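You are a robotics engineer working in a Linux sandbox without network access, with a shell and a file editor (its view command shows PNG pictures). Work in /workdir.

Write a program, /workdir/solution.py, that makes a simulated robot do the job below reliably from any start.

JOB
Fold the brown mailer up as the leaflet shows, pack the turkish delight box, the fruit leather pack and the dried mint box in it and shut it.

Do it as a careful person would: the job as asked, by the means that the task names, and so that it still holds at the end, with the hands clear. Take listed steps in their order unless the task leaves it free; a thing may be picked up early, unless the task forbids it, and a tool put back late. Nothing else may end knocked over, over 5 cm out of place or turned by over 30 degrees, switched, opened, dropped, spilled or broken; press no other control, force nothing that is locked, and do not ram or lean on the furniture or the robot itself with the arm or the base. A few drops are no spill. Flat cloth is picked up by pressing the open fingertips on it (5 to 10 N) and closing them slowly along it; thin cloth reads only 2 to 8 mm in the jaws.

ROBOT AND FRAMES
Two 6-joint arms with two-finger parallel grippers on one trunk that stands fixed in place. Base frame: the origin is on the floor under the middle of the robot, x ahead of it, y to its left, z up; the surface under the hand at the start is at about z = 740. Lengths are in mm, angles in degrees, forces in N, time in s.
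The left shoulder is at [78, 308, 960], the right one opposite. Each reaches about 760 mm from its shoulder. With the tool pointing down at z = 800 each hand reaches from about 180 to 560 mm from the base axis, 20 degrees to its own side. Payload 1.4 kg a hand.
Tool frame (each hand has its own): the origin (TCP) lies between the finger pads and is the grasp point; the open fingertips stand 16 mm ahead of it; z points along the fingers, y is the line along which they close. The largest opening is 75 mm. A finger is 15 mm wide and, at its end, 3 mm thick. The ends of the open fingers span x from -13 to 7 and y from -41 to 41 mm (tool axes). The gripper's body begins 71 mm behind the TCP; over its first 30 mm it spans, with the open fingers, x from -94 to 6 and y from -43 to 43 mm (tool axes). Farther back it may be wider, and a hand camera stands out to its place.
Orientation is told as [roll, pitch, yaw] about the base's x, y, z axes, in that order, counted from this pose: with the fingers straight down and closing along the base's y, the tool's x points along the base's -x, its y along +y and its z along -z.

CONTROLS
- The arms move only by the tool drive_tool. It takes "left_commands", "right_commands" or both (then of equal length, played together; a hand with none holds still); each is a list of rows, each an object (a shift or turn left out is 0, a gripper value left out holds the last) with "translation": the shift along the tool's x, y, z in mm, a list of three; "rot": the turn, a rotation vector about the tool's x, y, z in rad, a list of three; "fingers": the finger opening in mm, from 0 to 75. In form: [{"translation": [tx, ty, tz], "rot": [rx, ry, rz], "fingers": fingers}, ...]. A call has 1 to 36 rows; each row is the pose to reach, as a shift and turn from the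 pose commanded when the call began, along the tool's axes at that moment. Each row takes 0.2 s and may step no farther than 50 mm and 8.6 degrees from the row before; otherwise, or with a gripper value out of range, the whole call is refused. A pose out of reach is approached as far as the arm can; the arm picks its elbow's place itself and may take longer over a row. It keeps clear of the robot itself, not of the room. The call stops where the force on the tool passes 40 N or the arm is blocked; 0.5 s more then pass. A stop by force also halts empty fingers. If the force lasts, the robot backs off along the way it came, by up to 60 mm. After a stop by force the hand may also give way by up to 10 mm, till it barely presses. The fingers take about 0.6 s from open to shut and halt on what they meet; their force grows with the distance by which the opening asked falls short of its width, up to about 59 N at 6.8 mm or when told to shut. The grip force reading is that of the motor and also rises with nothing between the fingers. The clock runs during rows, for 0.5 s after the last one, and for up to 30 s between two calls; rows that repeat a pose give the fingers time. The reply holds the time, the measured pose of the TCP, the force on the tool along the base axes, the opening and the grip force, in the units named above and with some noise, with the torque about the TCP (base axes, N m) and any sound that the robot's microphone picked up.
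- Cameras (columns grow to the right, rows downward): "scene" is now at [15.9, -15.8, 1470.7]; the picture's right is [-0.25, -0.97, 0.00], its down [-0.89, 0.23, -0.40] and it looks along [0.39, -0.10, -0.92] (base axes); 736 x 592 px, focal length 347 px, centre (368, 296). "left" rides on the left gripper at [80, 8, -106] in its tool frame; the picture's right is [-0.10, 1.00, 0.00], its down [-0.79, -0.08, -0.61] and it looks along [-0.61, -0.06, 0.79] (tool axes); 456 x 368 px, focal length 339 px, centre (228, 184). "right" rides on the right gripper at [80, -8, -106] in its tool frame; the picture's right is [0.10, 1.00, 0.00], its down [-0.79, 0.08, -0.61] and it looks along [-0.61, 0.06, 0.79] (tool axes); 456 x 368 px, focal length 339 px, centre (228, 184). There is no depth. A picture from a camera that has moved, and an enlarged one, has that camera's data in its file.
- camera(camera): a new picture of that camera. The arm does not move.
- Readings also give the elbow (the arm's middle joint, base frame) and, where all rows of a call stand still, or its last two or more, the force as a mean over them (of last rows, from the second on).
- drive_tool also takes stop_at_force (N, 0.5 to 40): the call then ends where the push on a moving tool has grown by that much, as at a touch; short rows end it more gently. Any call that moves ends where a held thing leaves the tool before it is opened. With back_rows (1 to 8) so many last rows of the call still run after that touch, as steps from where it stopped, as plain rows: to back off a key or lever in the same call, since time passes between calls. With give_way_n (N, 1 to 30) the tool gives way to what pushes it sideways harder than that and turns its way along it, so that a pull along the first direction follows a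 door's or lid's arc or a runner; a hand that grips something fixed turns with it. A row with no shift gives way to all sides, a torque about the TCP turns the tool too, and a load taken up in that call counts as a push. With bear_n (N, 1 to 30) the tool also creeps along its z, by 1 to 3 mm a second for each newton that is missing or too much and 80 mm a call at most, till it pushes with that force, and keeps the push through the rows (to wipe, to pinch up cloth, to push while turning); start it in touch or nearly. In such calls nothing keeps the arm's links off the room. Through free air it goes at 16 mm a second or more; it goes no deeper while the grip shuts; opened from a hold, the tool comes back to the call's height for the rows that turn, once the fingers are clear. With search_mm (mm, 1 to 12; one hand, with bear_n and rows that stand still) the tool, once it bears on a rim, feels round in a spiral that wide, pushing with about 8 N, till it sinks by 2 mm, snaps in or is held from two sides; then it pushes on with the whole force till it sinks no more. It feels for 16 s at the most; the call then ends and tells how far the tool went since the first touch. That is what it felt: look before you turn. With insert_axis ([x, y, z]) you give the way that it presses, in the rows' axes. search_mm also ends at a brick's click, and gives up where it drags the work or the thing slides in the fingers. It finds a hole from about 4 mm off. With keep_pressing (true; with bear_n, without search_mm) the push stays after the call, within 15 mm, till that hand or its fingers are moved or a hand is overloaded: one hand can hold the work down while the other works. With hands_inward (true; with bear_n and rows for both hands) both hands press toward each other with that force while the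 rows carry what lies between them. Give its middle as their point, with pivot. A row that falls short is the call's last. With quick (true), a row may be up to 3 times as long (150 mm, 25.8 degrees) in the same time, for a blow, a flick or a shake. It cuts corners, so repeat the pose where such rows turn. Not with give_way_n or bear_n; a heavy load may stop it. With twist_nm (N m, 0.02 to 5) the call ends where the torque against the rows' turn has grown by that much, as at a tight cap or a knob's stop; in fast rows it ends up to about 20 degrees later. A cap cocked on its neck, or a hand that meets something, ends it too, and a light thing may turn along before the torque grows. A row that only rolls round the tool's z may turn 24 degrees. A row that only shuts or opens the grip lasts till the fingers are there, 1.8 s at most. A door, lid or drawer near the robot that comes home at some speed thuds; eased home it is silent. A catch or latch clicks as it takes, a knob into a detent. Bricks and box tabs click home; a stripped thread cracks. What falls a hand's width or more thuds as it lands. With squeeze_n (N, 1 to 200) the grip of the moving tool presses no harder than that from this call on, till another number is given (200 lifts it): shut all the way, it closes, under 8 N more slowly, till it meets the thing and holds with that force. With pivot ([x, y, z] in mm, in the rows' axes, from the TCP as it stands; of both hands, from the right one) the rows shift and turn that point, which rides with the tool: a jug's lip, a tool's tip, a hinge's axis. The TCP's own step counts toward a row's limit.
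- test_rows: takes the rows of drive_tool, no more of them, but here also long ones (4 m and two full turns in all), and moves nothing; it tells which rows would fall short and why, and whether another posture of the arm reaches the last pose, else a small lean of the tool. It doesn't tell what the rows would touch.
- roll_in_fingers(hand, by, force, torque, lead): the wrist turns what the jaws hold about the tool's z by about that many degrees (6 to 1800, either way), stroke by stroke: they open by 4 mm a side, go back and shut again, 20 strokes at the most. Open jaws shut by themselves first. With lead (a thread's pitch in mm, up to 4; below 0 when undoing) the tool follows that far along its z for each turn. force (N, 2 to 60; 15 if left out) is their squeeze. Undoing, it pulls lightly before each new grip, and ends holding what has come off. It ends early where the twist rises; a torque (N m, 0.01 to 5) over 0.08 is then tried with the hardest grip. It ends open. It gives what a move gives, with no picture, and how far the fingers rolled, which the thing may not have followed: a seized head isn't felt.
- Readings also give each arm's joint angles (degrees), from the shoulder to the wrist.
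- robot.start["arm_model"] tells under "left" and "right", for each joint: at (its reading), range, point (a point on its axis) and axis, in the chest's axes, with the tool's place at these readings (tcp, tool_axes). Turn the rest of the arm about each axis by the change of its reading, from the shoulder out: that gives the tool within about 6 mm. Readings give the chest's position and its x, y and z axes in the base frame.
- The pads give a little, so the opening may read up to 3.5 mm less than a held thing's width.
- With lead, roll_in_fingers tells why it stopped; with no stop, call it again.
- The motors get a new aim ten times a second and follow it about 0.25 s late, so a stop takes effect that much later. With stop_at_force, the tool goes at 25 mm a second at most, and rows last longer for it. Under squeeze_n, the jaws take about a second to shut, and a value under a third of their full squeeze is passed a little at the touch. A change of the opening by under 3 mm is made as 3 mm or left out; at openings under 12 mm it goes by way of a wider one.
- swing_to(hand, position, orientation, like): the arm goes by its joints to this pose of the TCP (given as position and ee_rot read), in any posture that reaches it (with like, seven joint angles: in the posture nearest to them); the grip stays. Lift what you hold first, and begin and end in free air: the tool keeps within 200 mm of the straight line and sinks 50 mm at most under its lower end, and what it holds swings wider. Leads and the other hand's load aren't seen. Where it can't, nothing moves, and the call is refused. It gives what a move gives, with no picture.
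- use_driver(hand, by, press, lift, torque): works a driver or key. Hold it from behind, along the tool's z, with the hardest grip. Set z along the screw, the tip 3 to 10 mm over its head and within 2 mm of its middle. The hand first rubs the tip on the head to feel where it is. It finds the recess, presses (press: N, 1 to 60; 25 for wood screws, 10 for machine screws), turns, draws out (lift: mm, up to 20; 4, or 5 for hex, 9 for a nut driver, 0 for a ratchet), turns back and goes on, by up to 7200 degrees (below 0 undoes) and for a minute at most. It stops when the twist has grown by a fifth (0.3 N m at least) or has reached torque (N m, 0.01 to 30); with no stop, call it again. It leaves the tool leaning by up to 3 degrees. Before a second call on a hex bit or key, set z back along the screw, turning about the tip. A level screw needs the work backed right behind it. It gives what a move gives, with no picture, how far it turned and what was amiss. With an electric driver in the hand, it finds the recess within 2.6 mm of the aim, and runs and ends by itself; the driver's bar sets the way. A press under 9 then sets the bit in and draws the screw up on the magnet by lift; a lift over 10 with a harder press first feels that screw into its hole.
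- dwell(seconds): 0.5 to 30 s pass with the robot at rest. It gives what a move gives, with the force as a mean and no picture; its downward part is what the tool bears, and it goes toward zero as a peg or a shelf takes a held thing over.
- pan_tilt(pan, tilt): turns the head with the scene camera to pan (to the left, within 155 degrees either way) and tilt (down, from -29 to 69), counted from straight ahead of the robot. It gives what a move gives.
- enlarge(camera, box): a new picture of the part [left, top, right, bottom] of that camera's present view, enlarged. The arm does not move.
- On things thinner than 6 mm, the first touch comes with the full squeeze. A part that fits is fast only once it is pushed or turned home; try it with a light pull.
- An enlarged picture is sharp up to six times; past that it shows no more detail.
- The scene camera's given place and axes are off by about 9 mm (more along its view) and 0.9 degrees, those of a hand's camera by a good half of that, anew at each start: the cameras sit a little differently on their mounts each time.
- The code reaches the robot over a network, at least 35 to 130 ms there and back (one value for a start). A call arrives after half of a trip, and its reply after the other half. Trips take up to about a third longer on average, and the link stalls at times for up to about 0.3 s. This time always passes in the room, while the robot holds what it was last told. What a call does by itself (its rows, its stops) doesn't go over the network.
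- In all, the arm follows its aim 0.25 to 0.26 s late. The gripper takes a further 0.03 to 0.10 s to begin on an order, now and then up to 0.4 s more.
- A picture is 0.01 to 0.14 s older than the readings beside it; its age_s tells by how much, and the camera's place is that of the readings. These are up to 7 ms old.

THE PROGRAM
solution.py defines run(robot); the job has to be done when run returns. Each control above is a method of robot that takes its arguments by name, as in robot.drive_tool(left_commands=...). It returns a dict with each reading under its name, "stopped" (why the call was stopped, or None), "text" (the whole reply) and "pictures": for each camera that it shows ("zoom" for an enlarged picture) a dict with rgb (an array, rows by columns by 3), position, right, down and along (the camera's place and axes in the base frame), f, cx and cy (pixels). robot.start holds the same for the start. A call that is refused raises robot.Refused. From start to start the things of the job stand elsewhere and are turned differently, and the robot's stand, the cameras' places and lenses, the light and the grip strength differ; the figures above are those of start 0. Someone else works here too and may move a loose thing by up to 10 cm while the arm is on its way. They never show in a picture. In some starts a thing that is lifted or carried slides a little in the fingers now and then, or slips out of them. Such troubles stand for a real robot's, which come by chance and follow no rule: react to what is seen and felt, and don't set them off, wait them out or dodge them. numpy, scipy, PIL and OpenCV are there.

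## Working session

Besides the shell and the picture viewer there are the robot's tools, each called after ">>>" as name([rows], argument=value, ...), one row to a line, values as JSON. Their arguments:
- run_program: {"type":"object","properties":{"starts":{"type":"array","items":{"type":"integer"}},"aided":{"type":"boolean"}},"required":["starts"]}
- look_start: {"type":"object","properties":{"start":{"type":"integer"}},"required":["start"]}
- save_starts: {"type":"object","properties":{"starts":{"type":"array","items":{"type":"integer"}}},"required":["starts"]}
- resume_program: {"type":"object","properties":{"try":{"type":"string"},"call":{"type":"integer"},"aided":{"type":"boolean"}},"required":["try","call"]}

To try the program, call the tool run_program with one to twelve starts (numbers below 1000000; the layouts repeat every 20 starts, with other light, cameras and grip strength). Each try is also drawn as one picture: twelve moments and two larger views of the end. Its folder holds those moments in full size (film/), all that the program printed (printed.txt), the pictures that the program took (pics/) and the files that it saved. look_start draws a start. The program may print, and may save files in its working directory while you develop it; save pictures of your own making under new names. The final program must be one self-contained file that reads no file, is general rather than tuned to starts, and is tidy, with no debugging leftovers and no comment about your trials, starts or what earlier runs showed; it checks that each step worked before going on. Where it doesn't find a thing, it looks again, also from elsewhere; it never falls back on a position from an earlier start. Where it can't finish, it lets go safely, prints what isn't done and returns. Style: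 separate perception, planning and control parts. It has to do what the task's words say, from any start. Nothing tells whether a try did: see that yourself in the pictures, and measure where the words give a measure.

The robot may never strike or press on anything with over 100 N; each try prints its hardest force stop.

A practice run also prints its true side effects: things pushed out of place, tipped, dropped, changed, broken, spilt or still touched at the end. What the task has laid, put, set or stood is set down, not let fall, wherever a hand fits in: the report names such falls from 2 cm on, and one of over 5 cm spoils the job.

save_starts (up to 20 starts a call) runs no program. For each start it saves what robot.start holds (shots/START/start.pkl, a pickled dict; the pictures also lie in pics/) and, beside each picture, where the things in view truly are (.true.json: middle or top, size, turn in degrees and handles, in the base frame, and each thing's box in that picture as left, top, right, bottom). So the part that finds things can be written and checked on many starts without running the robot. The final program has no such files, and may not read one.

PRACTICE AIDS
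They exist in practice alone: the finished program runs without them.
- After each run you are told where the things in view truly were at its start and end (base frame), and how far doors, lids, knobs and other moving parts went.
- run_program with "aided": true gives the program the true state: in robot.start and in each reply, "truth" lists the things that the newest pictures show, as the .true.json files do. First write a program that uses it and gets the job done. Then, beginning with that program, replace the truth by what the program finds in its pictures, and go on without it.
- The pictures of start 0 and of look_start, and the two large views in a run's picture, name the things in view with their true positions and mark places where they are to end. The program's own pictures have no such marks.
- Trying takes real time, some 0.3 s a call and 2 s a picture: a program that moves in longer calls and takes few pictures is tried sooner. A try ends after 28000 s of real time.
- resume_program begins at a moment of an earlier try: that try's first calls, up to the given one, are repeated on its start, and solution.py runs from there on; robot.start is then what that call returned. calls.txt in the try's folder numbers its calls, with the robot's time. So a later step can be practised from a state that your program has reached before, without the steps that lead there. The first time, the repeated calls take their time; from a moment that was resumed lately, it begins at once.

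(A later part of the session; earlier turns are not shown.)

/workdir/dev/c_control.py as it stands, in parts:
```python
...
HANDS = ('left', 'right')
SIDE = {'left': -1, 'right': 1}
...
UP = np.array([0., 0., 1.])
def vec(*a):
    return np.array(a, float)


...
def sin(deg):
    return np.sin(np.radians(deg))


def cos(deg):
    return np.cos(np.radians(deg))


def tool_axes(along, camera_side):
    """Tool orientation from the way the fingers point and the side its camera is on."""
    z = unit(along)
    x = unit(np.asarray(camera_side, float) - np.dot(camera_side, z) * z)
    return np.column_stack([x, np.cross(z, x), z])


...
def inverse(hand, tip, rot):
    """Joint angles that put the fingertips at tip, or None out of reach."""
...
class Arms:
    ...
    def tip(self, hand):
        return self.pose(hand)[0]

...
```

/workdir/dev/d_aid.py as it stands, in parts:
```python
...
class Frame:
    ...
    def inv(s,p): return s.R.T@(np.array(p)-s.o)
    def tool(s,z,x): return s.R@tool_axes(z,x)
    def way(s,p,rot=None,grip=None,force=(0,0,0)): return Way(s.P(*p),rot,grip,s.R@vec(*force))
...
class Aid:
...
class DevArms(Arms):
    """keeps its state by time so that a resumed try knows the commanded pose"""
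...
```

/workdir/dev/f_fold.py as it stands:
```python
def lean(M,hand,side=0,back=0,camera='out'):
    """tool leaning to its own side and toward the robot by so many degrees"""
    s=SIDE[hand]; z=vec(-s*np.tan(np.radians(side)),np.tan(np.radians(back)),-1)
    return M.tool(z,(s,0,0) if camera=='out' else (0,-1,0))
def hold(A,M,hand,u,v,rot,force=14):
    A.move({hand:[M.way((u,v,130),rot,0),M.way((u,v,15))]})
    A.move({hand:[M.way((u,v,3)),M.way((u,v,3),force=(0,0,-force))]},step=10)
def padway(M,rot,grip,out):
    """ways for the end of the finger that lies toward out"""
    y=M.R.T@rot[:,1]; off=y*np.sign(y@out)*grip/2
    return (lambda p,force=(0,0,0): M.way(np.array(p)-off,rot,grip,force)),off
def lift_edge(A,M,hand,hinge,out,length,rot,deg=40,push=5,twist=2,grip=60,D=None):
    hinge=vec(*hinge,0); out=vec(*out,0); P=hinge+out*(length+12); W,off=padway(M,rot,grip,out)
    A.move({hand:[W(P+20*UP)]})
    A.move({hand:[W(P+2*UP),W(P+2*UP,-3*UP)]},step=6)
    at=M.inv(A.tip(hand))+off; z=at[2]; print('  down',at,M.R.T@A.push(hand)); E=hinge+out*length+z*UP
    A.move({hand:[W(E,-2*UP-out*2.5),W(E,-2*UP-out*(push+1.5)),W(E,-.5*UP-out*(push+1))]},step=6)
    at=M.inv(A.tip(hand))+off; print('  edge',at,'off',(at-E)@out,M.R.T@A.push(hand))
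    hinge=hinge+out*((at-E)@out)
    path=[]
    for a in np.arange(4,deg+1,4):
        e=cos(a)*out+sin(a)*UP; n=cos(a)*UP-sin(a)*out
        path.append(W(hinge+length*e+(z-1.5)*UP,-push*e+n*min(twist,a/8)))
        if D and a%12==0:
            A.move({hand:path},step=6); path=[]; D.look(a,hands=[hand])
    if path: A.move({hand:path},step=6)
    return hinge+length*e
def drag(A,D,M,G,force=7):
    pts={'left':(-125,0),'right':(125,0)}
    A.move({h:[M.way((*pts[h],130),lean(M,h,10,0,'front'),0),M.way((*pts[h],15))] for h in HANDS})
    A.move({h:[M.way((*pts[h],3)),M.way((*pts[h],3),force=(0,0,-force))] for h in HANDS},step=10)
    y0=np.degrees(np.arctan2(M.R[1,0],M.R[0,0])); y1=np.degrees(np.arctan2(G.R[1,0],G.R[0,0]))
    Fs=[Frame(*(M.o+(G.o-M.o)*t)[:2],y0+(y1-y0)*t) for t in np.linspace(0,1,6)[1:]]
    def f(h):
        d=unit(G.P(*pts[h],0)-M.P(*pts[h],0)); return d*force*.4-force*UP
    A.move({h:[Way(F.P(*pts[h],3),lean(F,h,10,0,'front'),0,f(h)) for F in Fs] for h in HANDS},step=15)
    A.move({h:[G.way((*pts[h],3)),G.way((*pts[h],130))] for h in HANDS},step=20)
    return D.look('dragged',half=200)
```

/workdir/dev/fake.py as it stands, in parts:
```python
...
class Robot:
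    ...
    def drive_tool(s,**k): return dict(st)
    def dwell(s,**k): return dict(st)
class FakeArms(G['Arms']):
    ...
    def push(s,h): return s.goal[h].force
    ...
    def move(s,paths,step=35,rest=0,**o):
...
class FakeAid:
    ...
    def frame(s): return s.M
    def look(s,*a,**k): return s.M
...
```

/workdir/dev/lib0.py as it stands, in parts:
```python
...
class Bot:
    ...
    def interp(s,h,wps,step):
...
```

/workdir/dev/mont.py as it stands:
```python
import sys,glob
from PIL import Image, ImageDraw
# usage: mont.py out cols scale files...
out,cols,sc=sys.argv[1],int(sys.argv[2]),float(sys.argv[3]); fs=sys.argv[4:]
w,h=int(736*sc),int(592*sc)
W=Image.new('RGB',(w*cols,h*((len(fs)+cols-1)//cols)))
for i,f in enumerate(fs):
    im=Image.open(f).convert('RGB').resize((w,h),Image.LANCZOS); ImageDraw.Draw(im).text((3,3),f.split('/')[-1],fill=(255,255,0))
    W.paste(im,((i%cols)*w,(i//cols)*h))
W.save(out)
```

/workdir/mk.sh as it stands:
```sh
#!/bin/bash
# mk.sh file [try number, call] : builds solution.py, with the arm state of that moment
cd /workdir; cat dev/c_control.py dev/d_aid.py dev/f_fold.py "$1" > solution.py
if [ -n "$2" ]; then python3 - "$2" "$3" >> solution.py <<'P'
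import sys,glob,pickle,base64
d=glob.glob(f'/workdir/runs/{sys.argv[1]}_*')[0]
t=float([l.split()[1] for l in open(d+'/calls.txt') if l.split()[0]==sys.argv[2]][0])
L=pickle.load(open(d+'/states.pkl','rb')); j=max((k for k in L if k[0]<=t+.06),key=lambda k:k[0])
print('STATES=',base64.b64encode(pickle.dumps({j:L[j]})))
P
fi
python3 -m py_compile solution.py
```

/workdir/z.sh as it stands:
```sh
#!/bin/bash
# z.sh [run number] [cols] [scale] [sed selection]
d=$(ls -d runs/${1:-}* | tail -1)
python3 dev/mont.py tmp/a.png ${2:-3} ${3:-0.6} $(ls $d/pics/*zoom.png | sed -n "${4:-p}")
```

>>> resume_program(try="013_start7", call=4, aided=true)

```text
start 7: the program ran to its end; ended at 29 s after 17 calls; force stops 0; side effects: parcel is still touched; picture: runs/018_start7/film.png
truly, at the start (base frame, mm): brown mailer middle [322.0, -32.0, 741.0], turned -76.0 degrees; turkish delight box middle [512.0, 265.0, 751.0], turned 23.0 degrees; brown mailer inside top [326.0, -31.0, 743.0], turned -76.0 degrees; fruit leather pack middle [563.0, 176.0, 749.0], turned 8.0 degrees; dried mint box middle [366.0, 329.0, 749.0], turned 113.0 degrees; brown mailer right outer wall middle [352.0, -155.0, 741.0], turned to -0.0 degrees (shut 90.0, open 0.0); brown mailer front wall middle [236.0, -53.0, 741.0], turned to 0.0 degrees (shut 90.0, open 0.0); brown mailer back wall middle [409.0, -11.0, 741.0], turned to -0.0 degrees (shut 90.0, open 0.0); brown mailer right front ear middle [265.0, -165.0, 741.0], turned to -0.0 degrees (shut 90.0, open 0.0); brown mailer right back ear middle [435.0, -123.0, 741.0], turned to 0.0 degrees (shut 90.0, open 0.0); brown mailer right wall top middle [361.0, -189.0, 741.0], turned to 0.0 degrees (shut 90.0, open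 0.0); brown mailer right inner wall middle [369.0, -224.0, 741.0], turned to 0.0 degrees (shut 90.0, open 0.0); brown mailer left outer wall middle [293.0, 90.0, 741.0], turned to -0.0 degrees (shut 90.0, open 0.0); brown mailer left inner wall middle [276.0, 159.0, 741.0], turned to 0.0 degrees (shut 90.0, open 0.0); brown mailer left front ear middle [210.0, 59.0, 741.0], turned to -0.0 degrees (shut 90.0, open 0.0); brown mailer left back ear middle [380.0, 100.0, 741.0], turned to 0.0 degrees (shut 90.0, open 0.0)
truly, at the end (base frame, mm): brown mailer middle [388.0, -51.0, 741.0], turned -85.0 degrees; turkish delight box middle [512.0, 265.0, 751.0], turned 23.0 degrees; brown mailer inside top [392.0, -51.0, 743.0], turned -85.0 degrees; fruit leather pack middle [563.0, 176.0, 749.0], turned 8.0 degrees; dried mint box middle [366.0, 329.0, 749.0], turned 113.0 degrees; brown mailer back wall middle [477.0, -43.0, 741.0], turned to -0.0 degrees (shut 90.0, open 0.0); brown mailer front wall middle [299.0, -59.0, 742.0], turned to 0.0 degrees (shut 90.0, open 0.0); brown mailer left back ear middle [465.0, 71.0, 742.0], turned to 0.0 degrees (shut 90.0, open 0.0); brown mailer left outer wall middle [377.0, 75.0, 742.0], turned to 0.1 degrees (shut 90.0, open 0.0); brown mailer right front ear middle [311.0, -173.0, 742.0], turned to 0.0 degrees (shut 90.0, open 0.0); brown mailer lid middle [564.0, -36.0, 742.0], turned to 0.0 degrees (shut 90.0, open 0.0); brown mailer right outer wall middle [399.0, -177.0, 742.0], turned to 0.3 degrees (shut 90.0, open 0.0); brown mailer left wall top middle [374.0, 110.0, 742.0], turned to 0.1 degrees (shut 90.0, open 0.0); brown mailer left front ear middle [290.0, 56.0, 742.0], turned to 0.0 degrees (shut 90.0, open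 0.0); brown mailer left lid wing middle [554.0, 70.0, 742.0], turned to 0.0 degrees (shut 90.0, open 0.0); brown mailer right wall top middle [402.0, -212.0, 742.0], turned to 0.1 degrees (shut 90.0, open 0.0)
truly, parts that move: brown mailer right outer wall turns from 90 (shut) to 0 (open) degrees: -0 at the start, -0 to 0.3 on the way, 0.3 at the end; brown mailer front wall turns from 90 (shut) to 0 (open) degrees: 0 at the start, 0 to 7.1 on the way, 0 at the end; brown mailer back wall turns from 90 (shut) to 0 (open) degrees: -0 at the start, -0 to 0.7 on the way, -0 at the end; brown mailer right front ear turns from 90 (shut) to 0 (open) degrees: -0 at the start, -0 to -0 on the way, 0 at the end; brown mailer right back ear turns from 90 (shut) to 0 (open) degrees: 0 at the start, 0 to 0 on the way, 0 at the end; brown mailer right wall top turns from 90 (shut) to 0 (open) degrees: 0 at the start, 0 to 0.1 on the way, 0.1 at the end; brown mailer right inner wall turns from 90 (shut) to 0 (open) degrees: 0 at the start, 0 to 0 on the way, 0 at the end; brown mailer left outer wall turns from 90 (shut) to 0 (open) degrees: -0 at the start, -0 to 0.1 on the way, 0.1 at the end
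state 9.4 9.4 0.2
  down [  27.9 -134.6    1.8] [-0.3  0.1 -2.7]
  edge [  24.3 -115.8    3.4] off -5.739968351204325 [-0.3  5.3 -0.4]
[12] B=1 F=7 | [387.0, -51.0, 742.0] -85.0 1 | r:[ 24.4 -86.7  18.5] e[-0.4  0.1 -0.5] F[0.1 5.6 0.3]
[24]  | [388.0, -51.0, 741.0] -85.0 0 | r:[ 12.2 -53.9  45.8] e[-12.6  29.7  13.9] F[ 0.4  1.9 -1.9]
[36]  | [388.0, -51.0, 741.0] -85.0 0 | r:[ 12.9 -46.6  54.4] e[-11.8  30.2  10.6] F[ 0.4  0.4 -0.4]
[48]  | [388.0, -51.0, 741.0] -85.0 0 | r:[ 16.  -40.2  62.4] e[-8.7 27.5  8.6] F[ 0.1  0.5 -1.1]
[60]  | [388.0, -51.0, 741.0] -85.0 0 | r:[ 18.5 -36.4  63.3] e[-6.2 20.3  1.4] F[ 0.   0.4 -0.3]
```

```bash
cd /workdir && ./z.sh 018 2 1.0 '1,2p'
```

```text
(no output)
```

View /workdir/tmp/a.png

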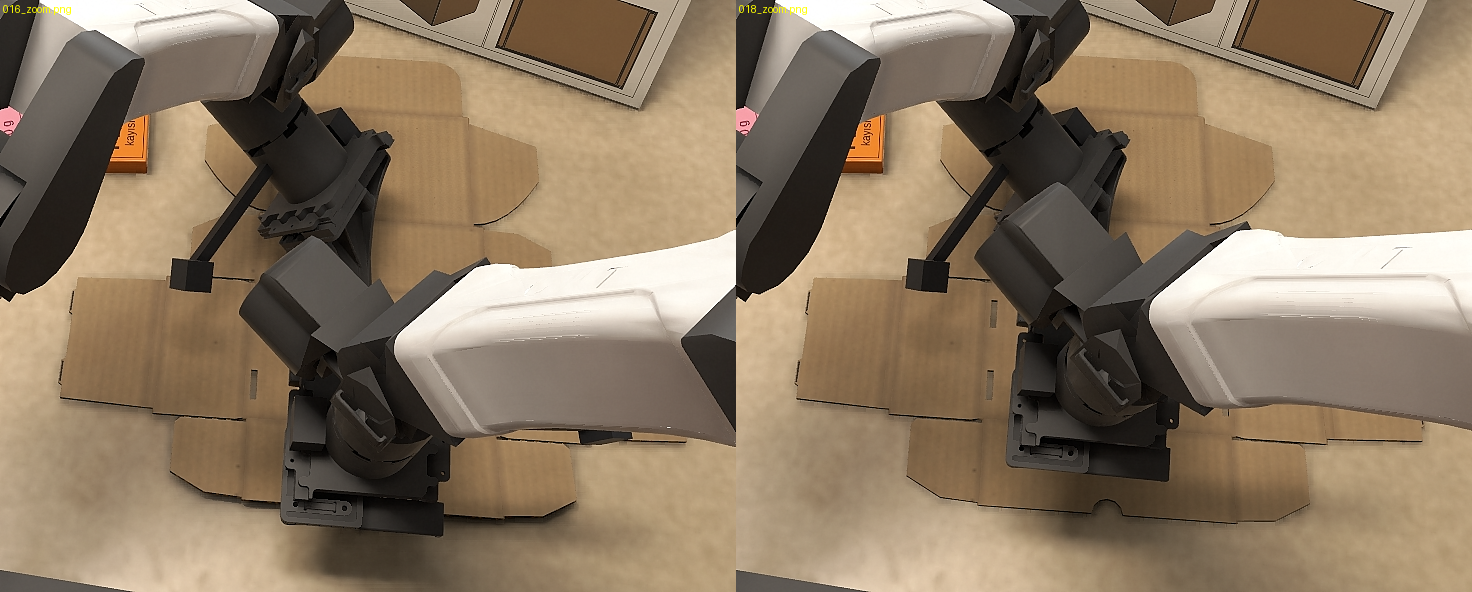

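```bash
cd /workdir && cat > dev/x.py <<'E'
def run(robot):
    A=DevArms(robot); D=Aid(robot,A); M=D.frame()
    h='right'; u=25
    RL=M.tool((1,-.55,-.8),(-.55,-1,0)); R=lean(M,h,0,10)
    A.move({'left':[M.way((10,15,130),RL,0)],h:[M.way((u,-130,130),R,0)]})
    hold(A,M,'left',10,15,RL,20)
    for C,le,grip in ((5,12,40),(8,12,40),(8,20,30)):
        M=D.look('start',hands=[]); print(C,le,grip)
        R=lean(M,h,0,le); out=vec(0,-1,0); W,off=padway(M,R,grip,out); hinge=vec(u,-56.5,0)
        P=hinge+out*73
        A.move({h:[W(P+20*UP)]})
        A.move({h:[W(P+2*UP),W(P+2*UP,-2*UP)]},step=6)
        at=M.inv(A.tip(h))+off; z=at[2]; print('  down',at,M.R.T@A.push(h)); E=hinge+out*62+z*UP
        A.move({h:[W(E,-1.5*UP-out*2.5),W(E,-1.5*UP-out*C)]},step=6)
        at=M.inv(A.tip(h))+off; print('  edge',at,M.R.T@A.push(h)); robot.camera(camera=h)
        hinge=hinge+out*((at-hinge)@out-65); z=at[2]
        e=lambda a: cos(a)*out+sin(a)*UP
        A.move({h:[W(hinge+65*e(a)+z*UP,-C*e(a)+UP*a/8) for a in (0,4,8)]},step=10); D.look('8',hands=[h]); robot.camera(camera=h)
        robot.dwell(seconds=2); D.look('dwell',hands=[])
        A.move({h:[W(hinge+65*e(8)+z*UP),W(P+30*UP)]},step=15)
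E
./mk.sh dev/x.py 013 4; python3 dev/fake.py 385 -51 -85
```

```text
Traceback (most recent call last):
  File "/workdir/dev/fake.py", line 48, in <module>
    G['run'](Robot()); print('dry run done')
    ~~~~~~~~^^^^^^^^^
  File "solution.py", line 317, in run
    at=M.inv(A.tip(h))+off; print('  edge',at,M.R.T@A.push(h)); robot.camera(camera=h)
                                                                ^^^^^^^^^^^^
AttributeError: 'Robot' object has no attribute 'camera'
```

```bash
cd /workdir && sed -i 's/    def dwell(s,\*\*k): return dict(st)/    def dwell(s,**k): return dict(st)\n    camera=enlarge=pan_tilt=dwell/' dev/fake.py; python3 dev/fake.py 385 -51 -85
```

```text
dry run done
```

>>> resume_program(try="013_start7", call=4, aided=true)

```text
start 7: the program ran to its end; ended at 47 s after 37 calls; force stops 0; side effects: parcel is still touched; picture: runs/019_start7/film.png
truly, at the start (base frame, mm): brown mailer middle [322.0, -32.0, 741.0], turned -76.0 degrees; turkish delight box middle [512.0, 265.0, 751.0], turned 23.0 degrees; brown mailer inside top [326.0, -31.0, 743.0], turned -76.0 degrees; fruit leather pack middle [563.0, 176.0, 749.0], turned 8.0 degrees; dried mint box middle [366.0, 329.0, 749.0], turned 113.0 degrees; brown mailer right outer wall middle [352.0, -155.0, 741.0], turned to -0.0 degrees (shut 90.0, open 0.0); brown mailer front wall middle [236.0, -53.0, 741.0], turned to 0.0 degrees (shut 90.0, open 0.0); brown mailer back wall middle [409.0, -11.0, 741.0], turned to -0.0 degrees (shut 90.0, open 0.0); brown mailer right front ear middle [265.0, -165.0, 741.0], turned to -0.0 degrees (shut 90.0, open 0.0); brown mailer right back ear middle [435.0, -123.0, 741.0], turned to 0.0 degrees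 (shut 90.0, open 0.0); brown mailer right wall top middle [361.0, -189.0, 741.0], turned to 0.0 degrees (shut 90.0, open 0.0); brown mailer right inner wall middle [369.0, -224.0, 741.0], turned to 0.0 degrees (shut 90.0, open 0.0); brown mailer left outer wall middle [293.0, 90.0, 741.0], turned to -0.0 degrees (shut 90.0, open 0.0); brown mailer left inner wall middle [276.0, 159.0, 741.0], turned to 0.0 degrees (shut 90.0, open 0.0); brown mailer left front ear middle [210.0, 59.0, 741.0], turned to -0.0 degrees (shut 90.0, open 0.0); brown mailer left back ear middle [380.0, 100.0, 741.0], turned to 0.0 degrees (shut 90.0, open 0.0)
truly, at the end (base frame, mm): brown mailer middle [388.0, -49.0, 741.0], turned -85.0 degrees; turkish delight box middle [512.0, 265.0, 751.0], turned 23.0 degrees; brown mailer inside top [392.0, -49.0, 743.0], turned -85.0 degrees; fruit leather pack middle [563.0, 176.0, 749.0], turned 8.0 degrees; dried mint box middle [366.0, 329.0, 749.0], turned 113.0 degrees; brown mailer front wall middle [300.0, -57.0, 741.0], turned to -0.0 degrees (shut 90.0, open 0.0); brown mailer back wall middle [477.0, -42.0, 742.0], turned to 0.0 degrees (shut 90.0, open 0.0); brown mailer right front ear middle [311.0, -172.0, 742.0], turned to 0.0 degrees (shut 90.0, open 0.0); brown mailer left outer wall middle [377.0, 76.0, 742.0], turned to 0.1 degrees (shut 90.0, open 0.0); brown mailer left back ear middle [466.0, 73.0, 742.0], turned to 0.0 degrees (shut 90.0, open 0.0); brown mailer right outer wall middle [399.0, -175.0, 742.0], turned to 0.1 degrees (shut 90.0, open 0.0); brown mailer right back ear middle [486.0, -156.0, 742.0], turned to 0.0 degrees (shut 90.0, open 0.0); brown mailer lid middle [564.0, -34.0, 742.0], turned to -0.0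 degrees (shut 90.0, open 0.0); brown mailer left front ear middle [291.0, 58.0, 742.0], turned to 0.0 degrees (shut 90.0, open 0.0); brown mailer left wall top middle [374.0, 112.0, 742.0], turned to 0.1 degrees (shut 90.0, open 0.0); brown mailer right wall top middle [403.0, -211.0, 742.0], turned to 0.1 degrees (shut 90.0, open 0.0)
truly, parts that move: brown mailer right outer wall turns from 90 (shut) to 0 (open) degrees: -0 at the start, -0 to 0.1 on the way, 0.1 at the end; brown mailer front wall turns from 90 (shut) to 0 (open) degrees: 0 at the start, 0 to 8 on the way, -0 at the end; brown mailer back wall turns from 90 (shut) to 0 (open) degrees: -0 at the start, -0 to -0 on the way, 0 at the end; brown mailer right front ear turns from 90 (shut) to 0 (open) degrees: -0 at the start, -0 to -0 on the way, 0 at the end; brown mailer right back ear turns from 90 (shut) to 0 (open) degrees: 0 at the start, 0 to 0 on the way, 0 at the end; brown mailer right wall top turns from 90 (shut) to 0 (open) degrees: 0 at the start, 0 to 0.1 on the way, 0.1 at the end; brown mailer right inner wall turns from 90 (shut) to 0 (open) degrees: 0 at the start, 0 to 0 on the way, 0 at the end; brown mailer left outer wall turns from 90 (shut) to 0 (open) degrees: -0 at the start, -0 to 0.1 on the way, 0.1 at the end
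state 9.4 9.4 0.2
[start]  | [385.0, -51.0, 741.0] -85.0 0 |
5 12 40
  down [  27.4 -131.4    2.2] [-0.3  0.4 -2.8]
  edge [  26.5 -116.5    2.7] [-0.5  5.3 -2.6]
[8] F=8 | [386.0, -51.0, 741.0] -85.0 0 | r:[ 26.4 -96.9  16.1] e[1.5 0.4 0.2] F[-0.3  5.   0.4]
[dwell] F=8 | [386.0, -51.0, 741.0] -85.0 0 |
[start]  | [386.0, -51.0, 741.0] -85.0 0 |
8 12 40
  down [  27.4 -131.     2.1] [-0.3 -0.1 -1.8]
  edge [  25.7 -114.3    2.8] [-0.5  7.3 -0.9]
[8] F=8 | [388.0, -49.0, 741.0] -85.0 0 | r:[ 27.5 -96.   15.8] e[ 0.7  0.3 -0.2] F[-0.2  8.1 -0.1]
[dwell] F=8 | [388.0, -49.0, 741.0] -85.0 0 |
[start]  | [388.0, -49.0, 741.0] -85.0 0 |
8 20 30
  down [  26.9 -131.5    3.2] [-0.1  0.3 -3.6]
  edge [  24.6 -115.6    6.2] [-0.2  9.  -4.1]
[8]  | [388.0, -49.0, 741.0] -85.0 0 | r:[  7.4 -62.1  42.2] e[-17.6  38.8  21.8] F[0.3 1.3 0.3]
[dwell]  | [388.0, -49.0, 741.0] -85.0 0 |
```

```bash
cd /workdir && ls runs/019_start7/pics/*right.png && python3 dev/mont.py tmp/a.png 3 1.1 $(ls runs/019_start7/pics/*right.png | sed -n '1,6p')
```

```text
runs/019_start7/pics/015_right.png
runs/019_start7/pics/019_right.png
runs/019_start7/pics/028_right.png
runs/019_start7/pics/031_right.png
runs/019_start7/pics/041_right.png
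runs/019_start7/pics/044_right.png
```

View /workdir/tmp/a.png

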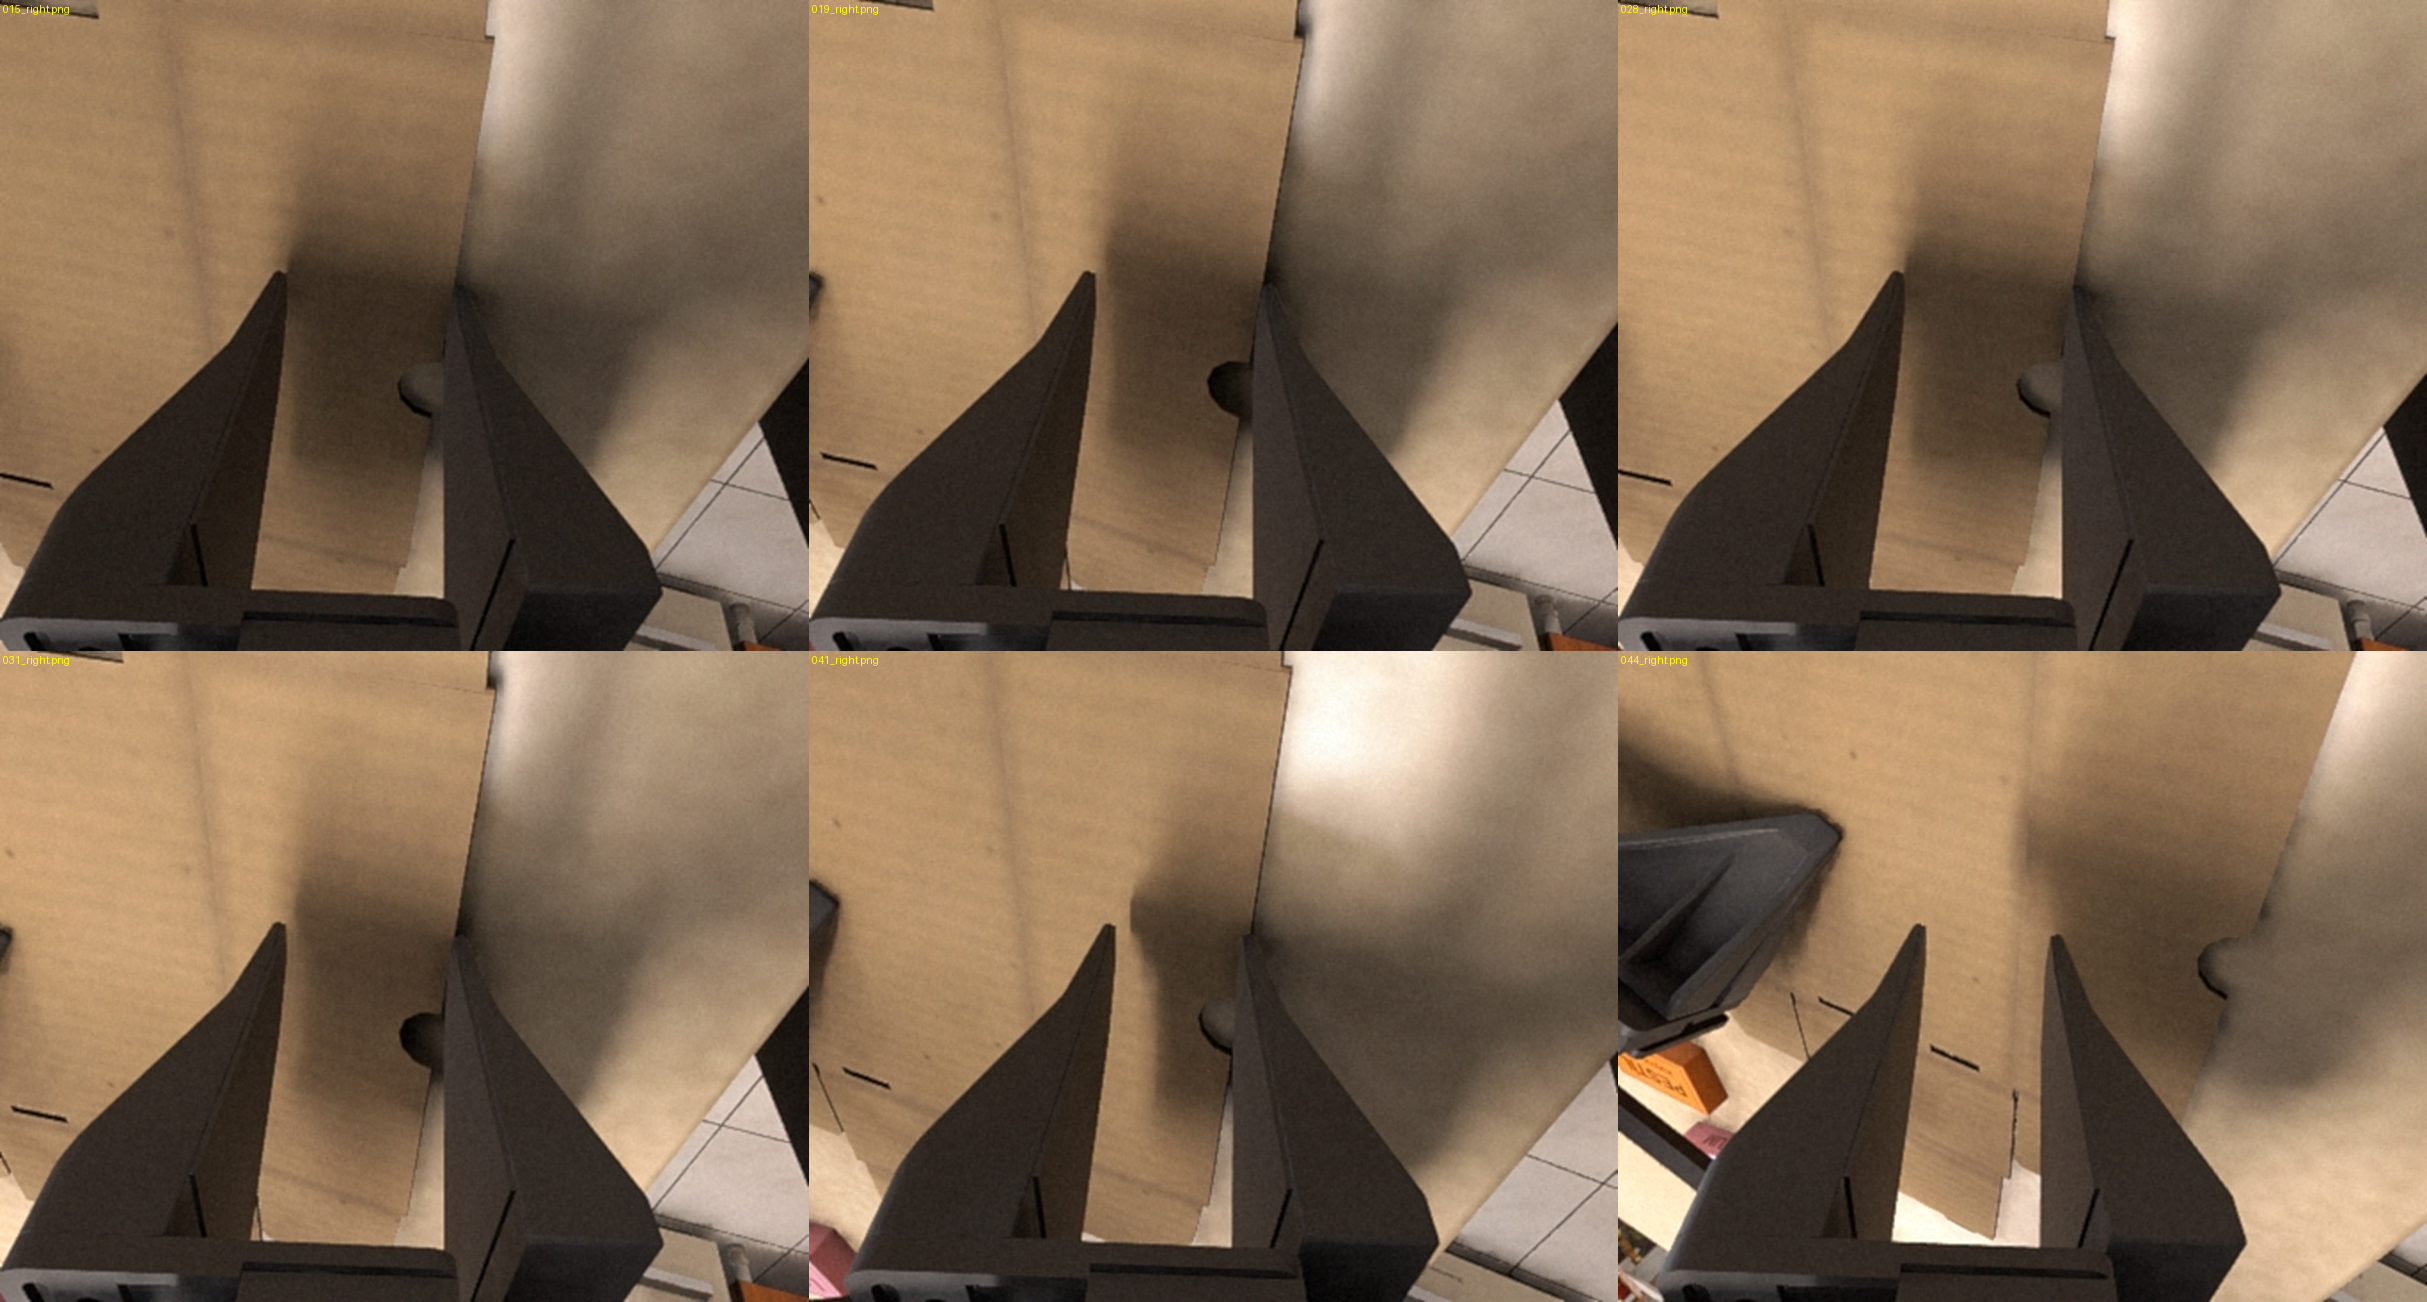

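```bash
cd /workdir && cat > dev/x.py <<'E'
def run(robot):
    A=DevArms(robot); D=Aid(robot,A); M=D.frame()
    h='right'; u=25
    RL=M.tool((1,-.55,-.8),(-.55,-1,0)); R=lean(M,h,0,10)
    A.move({'left':[M.way((10,15,130),RL,0)],h:[M.way((u,-130,130),R,0)]})
    hold(A,M,'left',10,15,RL,20)
    for C,le,grip in ((8,10,45),):
        M=D.look('start',hands=[]); print(C,le,grip)
        R=lean(M,h,0,le); out=vec(0,-1,0); W,off=padway(M,R,grip,out); hinge=vec(u,-56.5,0)
        P=hinge+out*73
        A.move({h:[W(P+20*UP)]})
        A.move({h:[W(P+2*UP),W(P+2*UP,-2*UP)]},step=6)
        at=M.inv(A.tip(h))+off; z=at[2]; print('  down',at,M.R.T@A.push(h)); E=hinge+out*62+z*UP
        A.move({h:[W(E,-2*UP-out*2.5),W(E,-2.5*UP-out*C)]},step=6)
        at=M.inv(A.tip(h))+off; print('  edge',at,M.R.T@A.push(h))
        hinge=hinge+out*((at-hinge)@out-65); z=at[2]
        e=lambda a: cos(a)*out+sin(a)*UP; n=lambda a: cos(a)*UP-sin(a)*out
        A.move({h:[W(hinge+65*e(a)+z*UP,-C*e(a)+UP*a/8) for a in (0,4,8)]},step=10); D.look('8',hands=[h])
        for a in range(12,61,6):
            A.move({h:[W(hinge+65*e(a)+z*UP,-C*e(a)+n(a)*1.5)]},step=10); D.look(a,hands=[h]); f=M.R.T@A.push(h); print('     C,t',-f@e(a),f@n(a))
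E
./mk.sh dev/x.py 013 4; python3 dev/fake.py 385 -51 -85
```

```text
dry run done
```

>>> resume_program(try="013_start7", call=4, aided=true)

```text
start 7: the program ran to its end; ended at 32 s after 28 calls; force stops 0; side effects: parcel is still touched; picture: runs/020_start7/film.png
truly, at the start (base frame, mm): brown mailer middle [322.0, -32.0, 741.0], turned -76.0 degrees; turkish delight box middle [512.0, 265.0, 751.0], turned 23.0 degrees; brown mailer inside top [326.0, -31.0, 743.0], turned -76.0 degrees; fruit leather pack middle [563.0, 176.0, 749.0], turned 8.0 degrees; dried mint box middle [366.0, 329.0, 749.0], turned 113.0 degrees; brown mailer right outer wall middle [352.0, -155.0, 741.0], turned to -0.0 degrees (shut 90.0, open 0.0); brown mailer front wall middle [236.0, -53.0, 741.0], turned to 0.0 degrees (shut 90.0, open 0.0); brown mailer back wall middle [409.0, -11.0, 741.0], turned to -0.0 degrees (shut 90.0, open 0.0); brown mailer right front ear middle [265.0, -165.0, 741.0], turned to -0.0 degrees (shut 90.0, open 0.0); brown mailer right back ear middle [435.0, -123.0, 741.0], turned to 0.0 degrees (shut 90.0, open 0.0); brown mailer right wall top middle [361.0, -189.0, 741.0], turned to 0.0 degrees (shut 90.0, open 0.0); brown mailer right inner wall middle [369.0, -224.0, 741.0], turned to 0.0 degrees (shut 90.0, open 0.0); brown mailer left outer wall middle [293.0, 90.0, 741.0], turned to -0.0 degrees (shut 90.0, open 0.0); brown mailer left inner wall middle [276.0, 159.0, 741.0], turned to 0.0 degrees (shut 90.0, open 0.0); brown mailer left front ear middle [210.0, 59.0, 741.0], turned to -0.0 degrees (shut 90.0, open 0.0); brown mailer left back ear middle [380.0, 100.0, 741.0], turned to 0.0 degrees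 (shut 90.0, open 0.0)
truly, at the end (base frame, mm): brown mailer middle [388.0, -50.0, 741.0], turned -85.0 degrees; turkish delight box middle [512.0, 265.0, 751.0], turned 23.0 degrees; brown mailer inside top [392.0, -49.0, 743.0], turned -85.0 degrees; fruit leather pack middle [563.0, 176.0, 749.0], turned 8.0 degrees; dried mint box middle [366.0, 329.0, 749.0], turned 113.0 degrees; brown mailer back wall middle [477.0, -42.0, 741.0], turned to 0.0 degrees (shut 90.0, open 0.0); brown mailer front wall middle [299.0, -58.0, 742.0], turned to 0.1 degrees (shut 90.0, open 0.0); brown mailer right front ear middle [311.0, -172.0, 742.0], turned to 0.0 degrees (shut 90.0, open 0.0); brown mailer left outer wall middle [377.0, 76.0, 742.0], turned to 0.1 degrees (shut 90.0, open 0.0); brown mailer left back ear middle [465.0, 73.0, 742.0], turned to 0.0 degrees (shut 90.0, open 0.0); brown mailer right outer wall middle [399.0, -175.0, 742.0], turned to 0.0 degrees (shut 90.0, open 0.0); brown mailer lid middle [564.0, -34.0, 741.0], turned to -0.0 degrees (shut 90.0, open 0.0); brown mailer left front ear middle [290.0, 57.0, 742.0], turned to 0.0 degrees (shut 90.0, open 0.0); brown mailer left wall top middle [373.0, 111.0, 742.0], turned to 0.1 degrees (shut 90.0, open 0.0); brown mailer right wall top middle [402.0, -211.0, 742.0], turned to 0.1 degrees (shut 90.0, open 0.0); brown mailer left lid wing middle [554.0, 71.0, 742.0], turned to 0.0 degrees (shut 90.0, open 0.0)
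truly, parts that move: brown mailer right outer wall turns from 90 (shut) to 0 (open) degrees: -0 at the start, -0 to 0.1 on the way, 0 at the end; brown mailer front wall turns from 90 (shut) to 0 (open) degrees: 0 at the start, 0 to 14.8 on the way, 0.1 at the end; brown mailer back wall turns from 90 (shut) to 0 (open) degrees: -0 at the start, -0 to -0 on the way, 0 at the end; brown mailer right front ear turns from 90 (shut) to 0 (open) degrees: -0 at the start, -0 to -0 on the way, 0 at the end; brown mailer right back ear turns from 90 (shut) to 0 (open) degrees: 0 at the start, 0 to 0 on the way, 0 at the end; brown mailer right wall top turns from 90 (shut) to 0 (open) degrees: 0 at the start, 0 to 0.1 on the way, 0.1 at the end; brown mailer right inner wall turns from 90 (shut) to 0 (open) degrees: 0 at the start, 0 to 0 on the way, 0 at the end; brown mailer left outer wall turns from 90 (shut) to 0 (open) degrees: -0 at the start, -0 to 0.1 on the way, 0.1 at the end
state 9.4 9.4 0.2
[start]  | [385.0, -51.0, 741.0] -85.0 0 |
8 10 45
  down [  26.5 -131.9    1.6] [-0.   0.3 -1.7]
  edge [  25.  -114.1    2.3] [-0.5  7.9 -3.4]
[8] F=8 | [388.0, -50.0, 741.0] -85.0 0 | r:[ 25.4 -93.4  16.2] e[-0.3  0.9  0.9] F[ 0.   8.5 -1.2]
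[12] F=12 | [388.0, -50.0, 741.0] -85.0 0 | r:[ 25.7 -93.2  19.4] e[-0.1  0.4 -0.3] F[-0.   8.4 -0.6]
     C,t 8.390860425735932 1.1628031984189828
[18] F=15 | [388.0, -50.0, 741.0] -85.0 0 | r:[ 25.7 -92.2  23.4] e[-0.  -0.3 -2.9] F[0.1 7.7 0.8]
     C,t 7.1041127458120075 3.102587402790933
[24]  | [388.0, -50.0, 741.0] -85.0 0 | r:[  7.6 -46.9  49.2] e[-18.1  42.5  16.5] F[ 0.7  1.8 -1.3]
     C,t 2.1906437818083955 -0.4709859157166973
[30]  | [388.0, -50.0, 741.0] -85.0 0 | r:[  9.7 -44.4  52.5] e[-16.   41.9  13.7] F[ 0.3  1.1 -1.3]
     C,t 1.5704347325437478 -0.5503233585064943
[36]  | [388.0, -50.0, 741.0] -85.0 0 | r:[ 11.5 -44.3  55.8] e[-14.3  38.3  11.4] F[ 0.4  0.9 -1.4]
     C,t 1.5414135346011109 -0.620767168675569
[42]  | [388.0, -50.0, 741.0] -85.0 0 | r:[ 13.5 -43.   58.6] e[-12.3  35.3   8.9] F[ 0.2  0.4 -0.9]
     C,t 0.841964936551617 -0.397687011869094
[48]  | [388.0, -50.0, 741.0] -85.0 0 | r:[ 14.7 -41.1  62.7] e[-11.1  32.4   8.1] F[ 0.1  1.2 -2.5]
     C,t 2.623288611361715 -0.8114774617206966
[54]  | [388.0, -50.0, 741.0] -85.0 0 | r:[ 16.6 -40.7  63. ] e[-9.1 27.5  4.2] F[ 0.2  0.3 -0.9]
     C,t 0.8931307989056817 -0.24242718080160217
[60]  | [388.0, -50.0, 741.0] -85.0 0 | r:[ 19.3 -40.6  59.6] e[-6.4 21.9 -3. ] F[ 0.  -0.1  0.8]
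     C,t -0.7526532142431167 0.28252164357596415
```

```bash
cd /workdir
python3 - <<'E'
exec(open('dev/c_control.py').read())
for h in HANDS:
  s=SIDE[h]
  for x in (300,400,490):
    for el in (30,50):
      for cam in (-1,1):
        q=inverse(h,vec(x,-s*90,750),tool_axes((0,s*cos(el),-sin(el)),(cam,0,0)))
        if h=='right': print(h,x,el,cam,q.round())
for x in (260,300,400,500,560): 
  q=inverse('right',vec(x,-140,742),tool_axes((0,0,-1),(-1,0,0))); print(x,None if q is None else q.round())
E
```

```text
right 300 30 -1 [ 10.  43. 136. -15.  32.  20.]
right 300 30 1 [  15.   41.  158.  -42.   33. -152.]
right 300 50 -1 [ 18.  32. 133.  -0.  52.  23.]
right 300 50 1 [  25.   23.  155.  -18.   54. -148.]
right 400 30 -1 [  8.  52. 107.   7.  31.  15.]
right 400 30 1 [  10.   43.  132.  -13.   31. -161.]
right 400 50 -1 [ 14.  45. 105.  18.  51.  18.]
right 400 50 1 [  17.   34.  130.    2.   52. -158.]
right 490 30 -1 [ 6. 66. 74. 28. 31. 12.]
right 490 30 1 [   8.   52.  107.    8.   31. -165.]
right 490 50 -1 [11. 61. 72. 38. 51. 14.]
right 490 50 1 [  14.   46.  105.   19.   51. -163.]
260 [ 33.  26. 130.  24.  90.  33.]
300 [ 29.  31. 120.  28.  90.  29.]
400 [23. 46. 93. 41. 90. 23.]
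500 [18. 68. 49. 62. 90. 18.]
560 None
```

```bash
cd /workdir && python3 - <<'E'
s=open('/workdir/dev/f_fold.py').read()
a=s.index('def lift_edge'); c=s.index('def drag')
s=s[:a]+'''def lift_edge(A,M,h,hinge,out,length,rot,deg=44,push=5,across=1.3,grip=40):
    hinge=vec(*hinge,0); out=vec(*out,0); P=hinge+out*(length+10); W,off=padway(M,rot,grip,out)
    A.move({h:[W(P+20*UP)]})
    A.move({h:[W(P+2*UP),W(P+2*UP,-2*UP)]},step=6)
    z=(M.inv(A.tip(h))+off)[2]; E=hinge+out*(length-2)+z*UP
    A.move({h:[W(E,-2*UP-out*2.5),W(E,-2.5*UP-out*push)]},step=6)
    at=M.inv(A.tip(h))+off; print('  edge z',z.round(1),at,'off',((at-hinge)@out-length).round(1))
    hinge=hinge+out*((at-hinge)@out-length)+at[2]*UP
    e=lambda a: cos(a)*out+sin(a)*UP; n=lambda a: cos(a)*UP-sin(a)*out
    A.move({h:[W(hinge+length*e(a),-push*e(a)+n(a)*across*min(1,a/12)) for a in np.arange(0,deg+1,4)]},step=10)
    return lambda: A.move({h:[W(hinge+length*e(deg)),W(hinge+length*e(deg)+15*out+10*UP)]},step=15)
'''+s[c:]
open('/workdir/dev/f_fold.py','w').write(s)
E
cat > dev/x.py <<'E'
def low(M,hand,el,az,cam=(0,-1,0)):
    """fingers pointing inward and down by el, coming from az degrees toward the robot"""
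    return M.tool((-SIDE[hand]*cos(el)*cos(az),cos(el)*sin(az),-sin(el)),cam)
def back_wall(A,D,M):
    h='right'; RL=low(M,'left',50,45,(-1,-.2,0)); R=lean(M,h,10,0,'front')
    A.move({'left':[M.way((10,10,130),RL,0)],h:[M.way((140,85,130),R,40)]})
    hold(A,M,'left',10,10,RL,16); M=D.look('held',hands=['left'])
    done=lift_edge(A,M,h,(90,85),(1,0),52,R,44); D.look('ear',hands=[h]); done()
    R=low(M,h,31,0); r=48
    A.move({h:[M.way((160,95,40),None,0),M.way((165,56.5+r,20),R)]},step=15); M=D.look('free',hands=[h])
    A.move({h:[M.way((155,56.5+r,3)),M.way((150,56.5+r,3),force=(0,0,-1)),M.way((100,56.5+r,3),force=(-2,0,-1)),M.way((96,56.5+r,3),force=(-4,0,-1))]},step=8); D.look('under',hands=[h])
    W=lambda a,u: (u,56.5+r*cos(a)+4*sin(a),3+r*sin(a)-4*cos(a)+2)
    n=lambda a: vec(0,-sin(a),cos(a))
    for seg in ((5,10,15),(25,35,45),(55,65,75),(85,95,105),(115,)):
        A.move({h:[M.way(W(a,np.interp(a,[45,85],[94,75])),force=n(a)*min(5,a/3)+vec(-np.interp(a,[30,90],[5,1]),0,0)) for a in seg]},step=8); D.look(seg[-1],hands=[h])
    R=low(M,h,50,-10)
    A.move({h:[M.way(W(120,75),R,force=(0,-3,-5))]},step=8); D.look('120',hands=[h])
    A.move({'left':[M.way((10,10,3)),M.way((-10,-30,20)),M.way((-150,-100,60)),M.way((-230,-100,130))]},step=20); D.look('alone',hands=[h])
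    for seg in ((130,140),(150,160),(167,)):
        A.move({h:[M.way(W(a,75),force=(0,-1,-6)) for a in seg]},step=6); D.look(seg[-1],hands=[h])
    A.move({h:[M.way(W(a,75),force=(0,0,-(a-90)/15)) for a in (150,130,110,90)]+[M.way(W(70,75)),M.way((160,120,130))]},step=10); M=D.look('rest',hands=[h])
def run(robot):
    A=DevArms(robot); D=Aid(robot,A); M=D.frame()
    back_wall(A,D,M)
E
./mk.sh dev/x.py 013 4; python3 dev/fake.py 385 -51 -85
```

```text
move 10 back_wall:308 TABLE 11 ('right', 'plate', 3)/12
move 21 back_wall:318 right leans 10
dry run done
```

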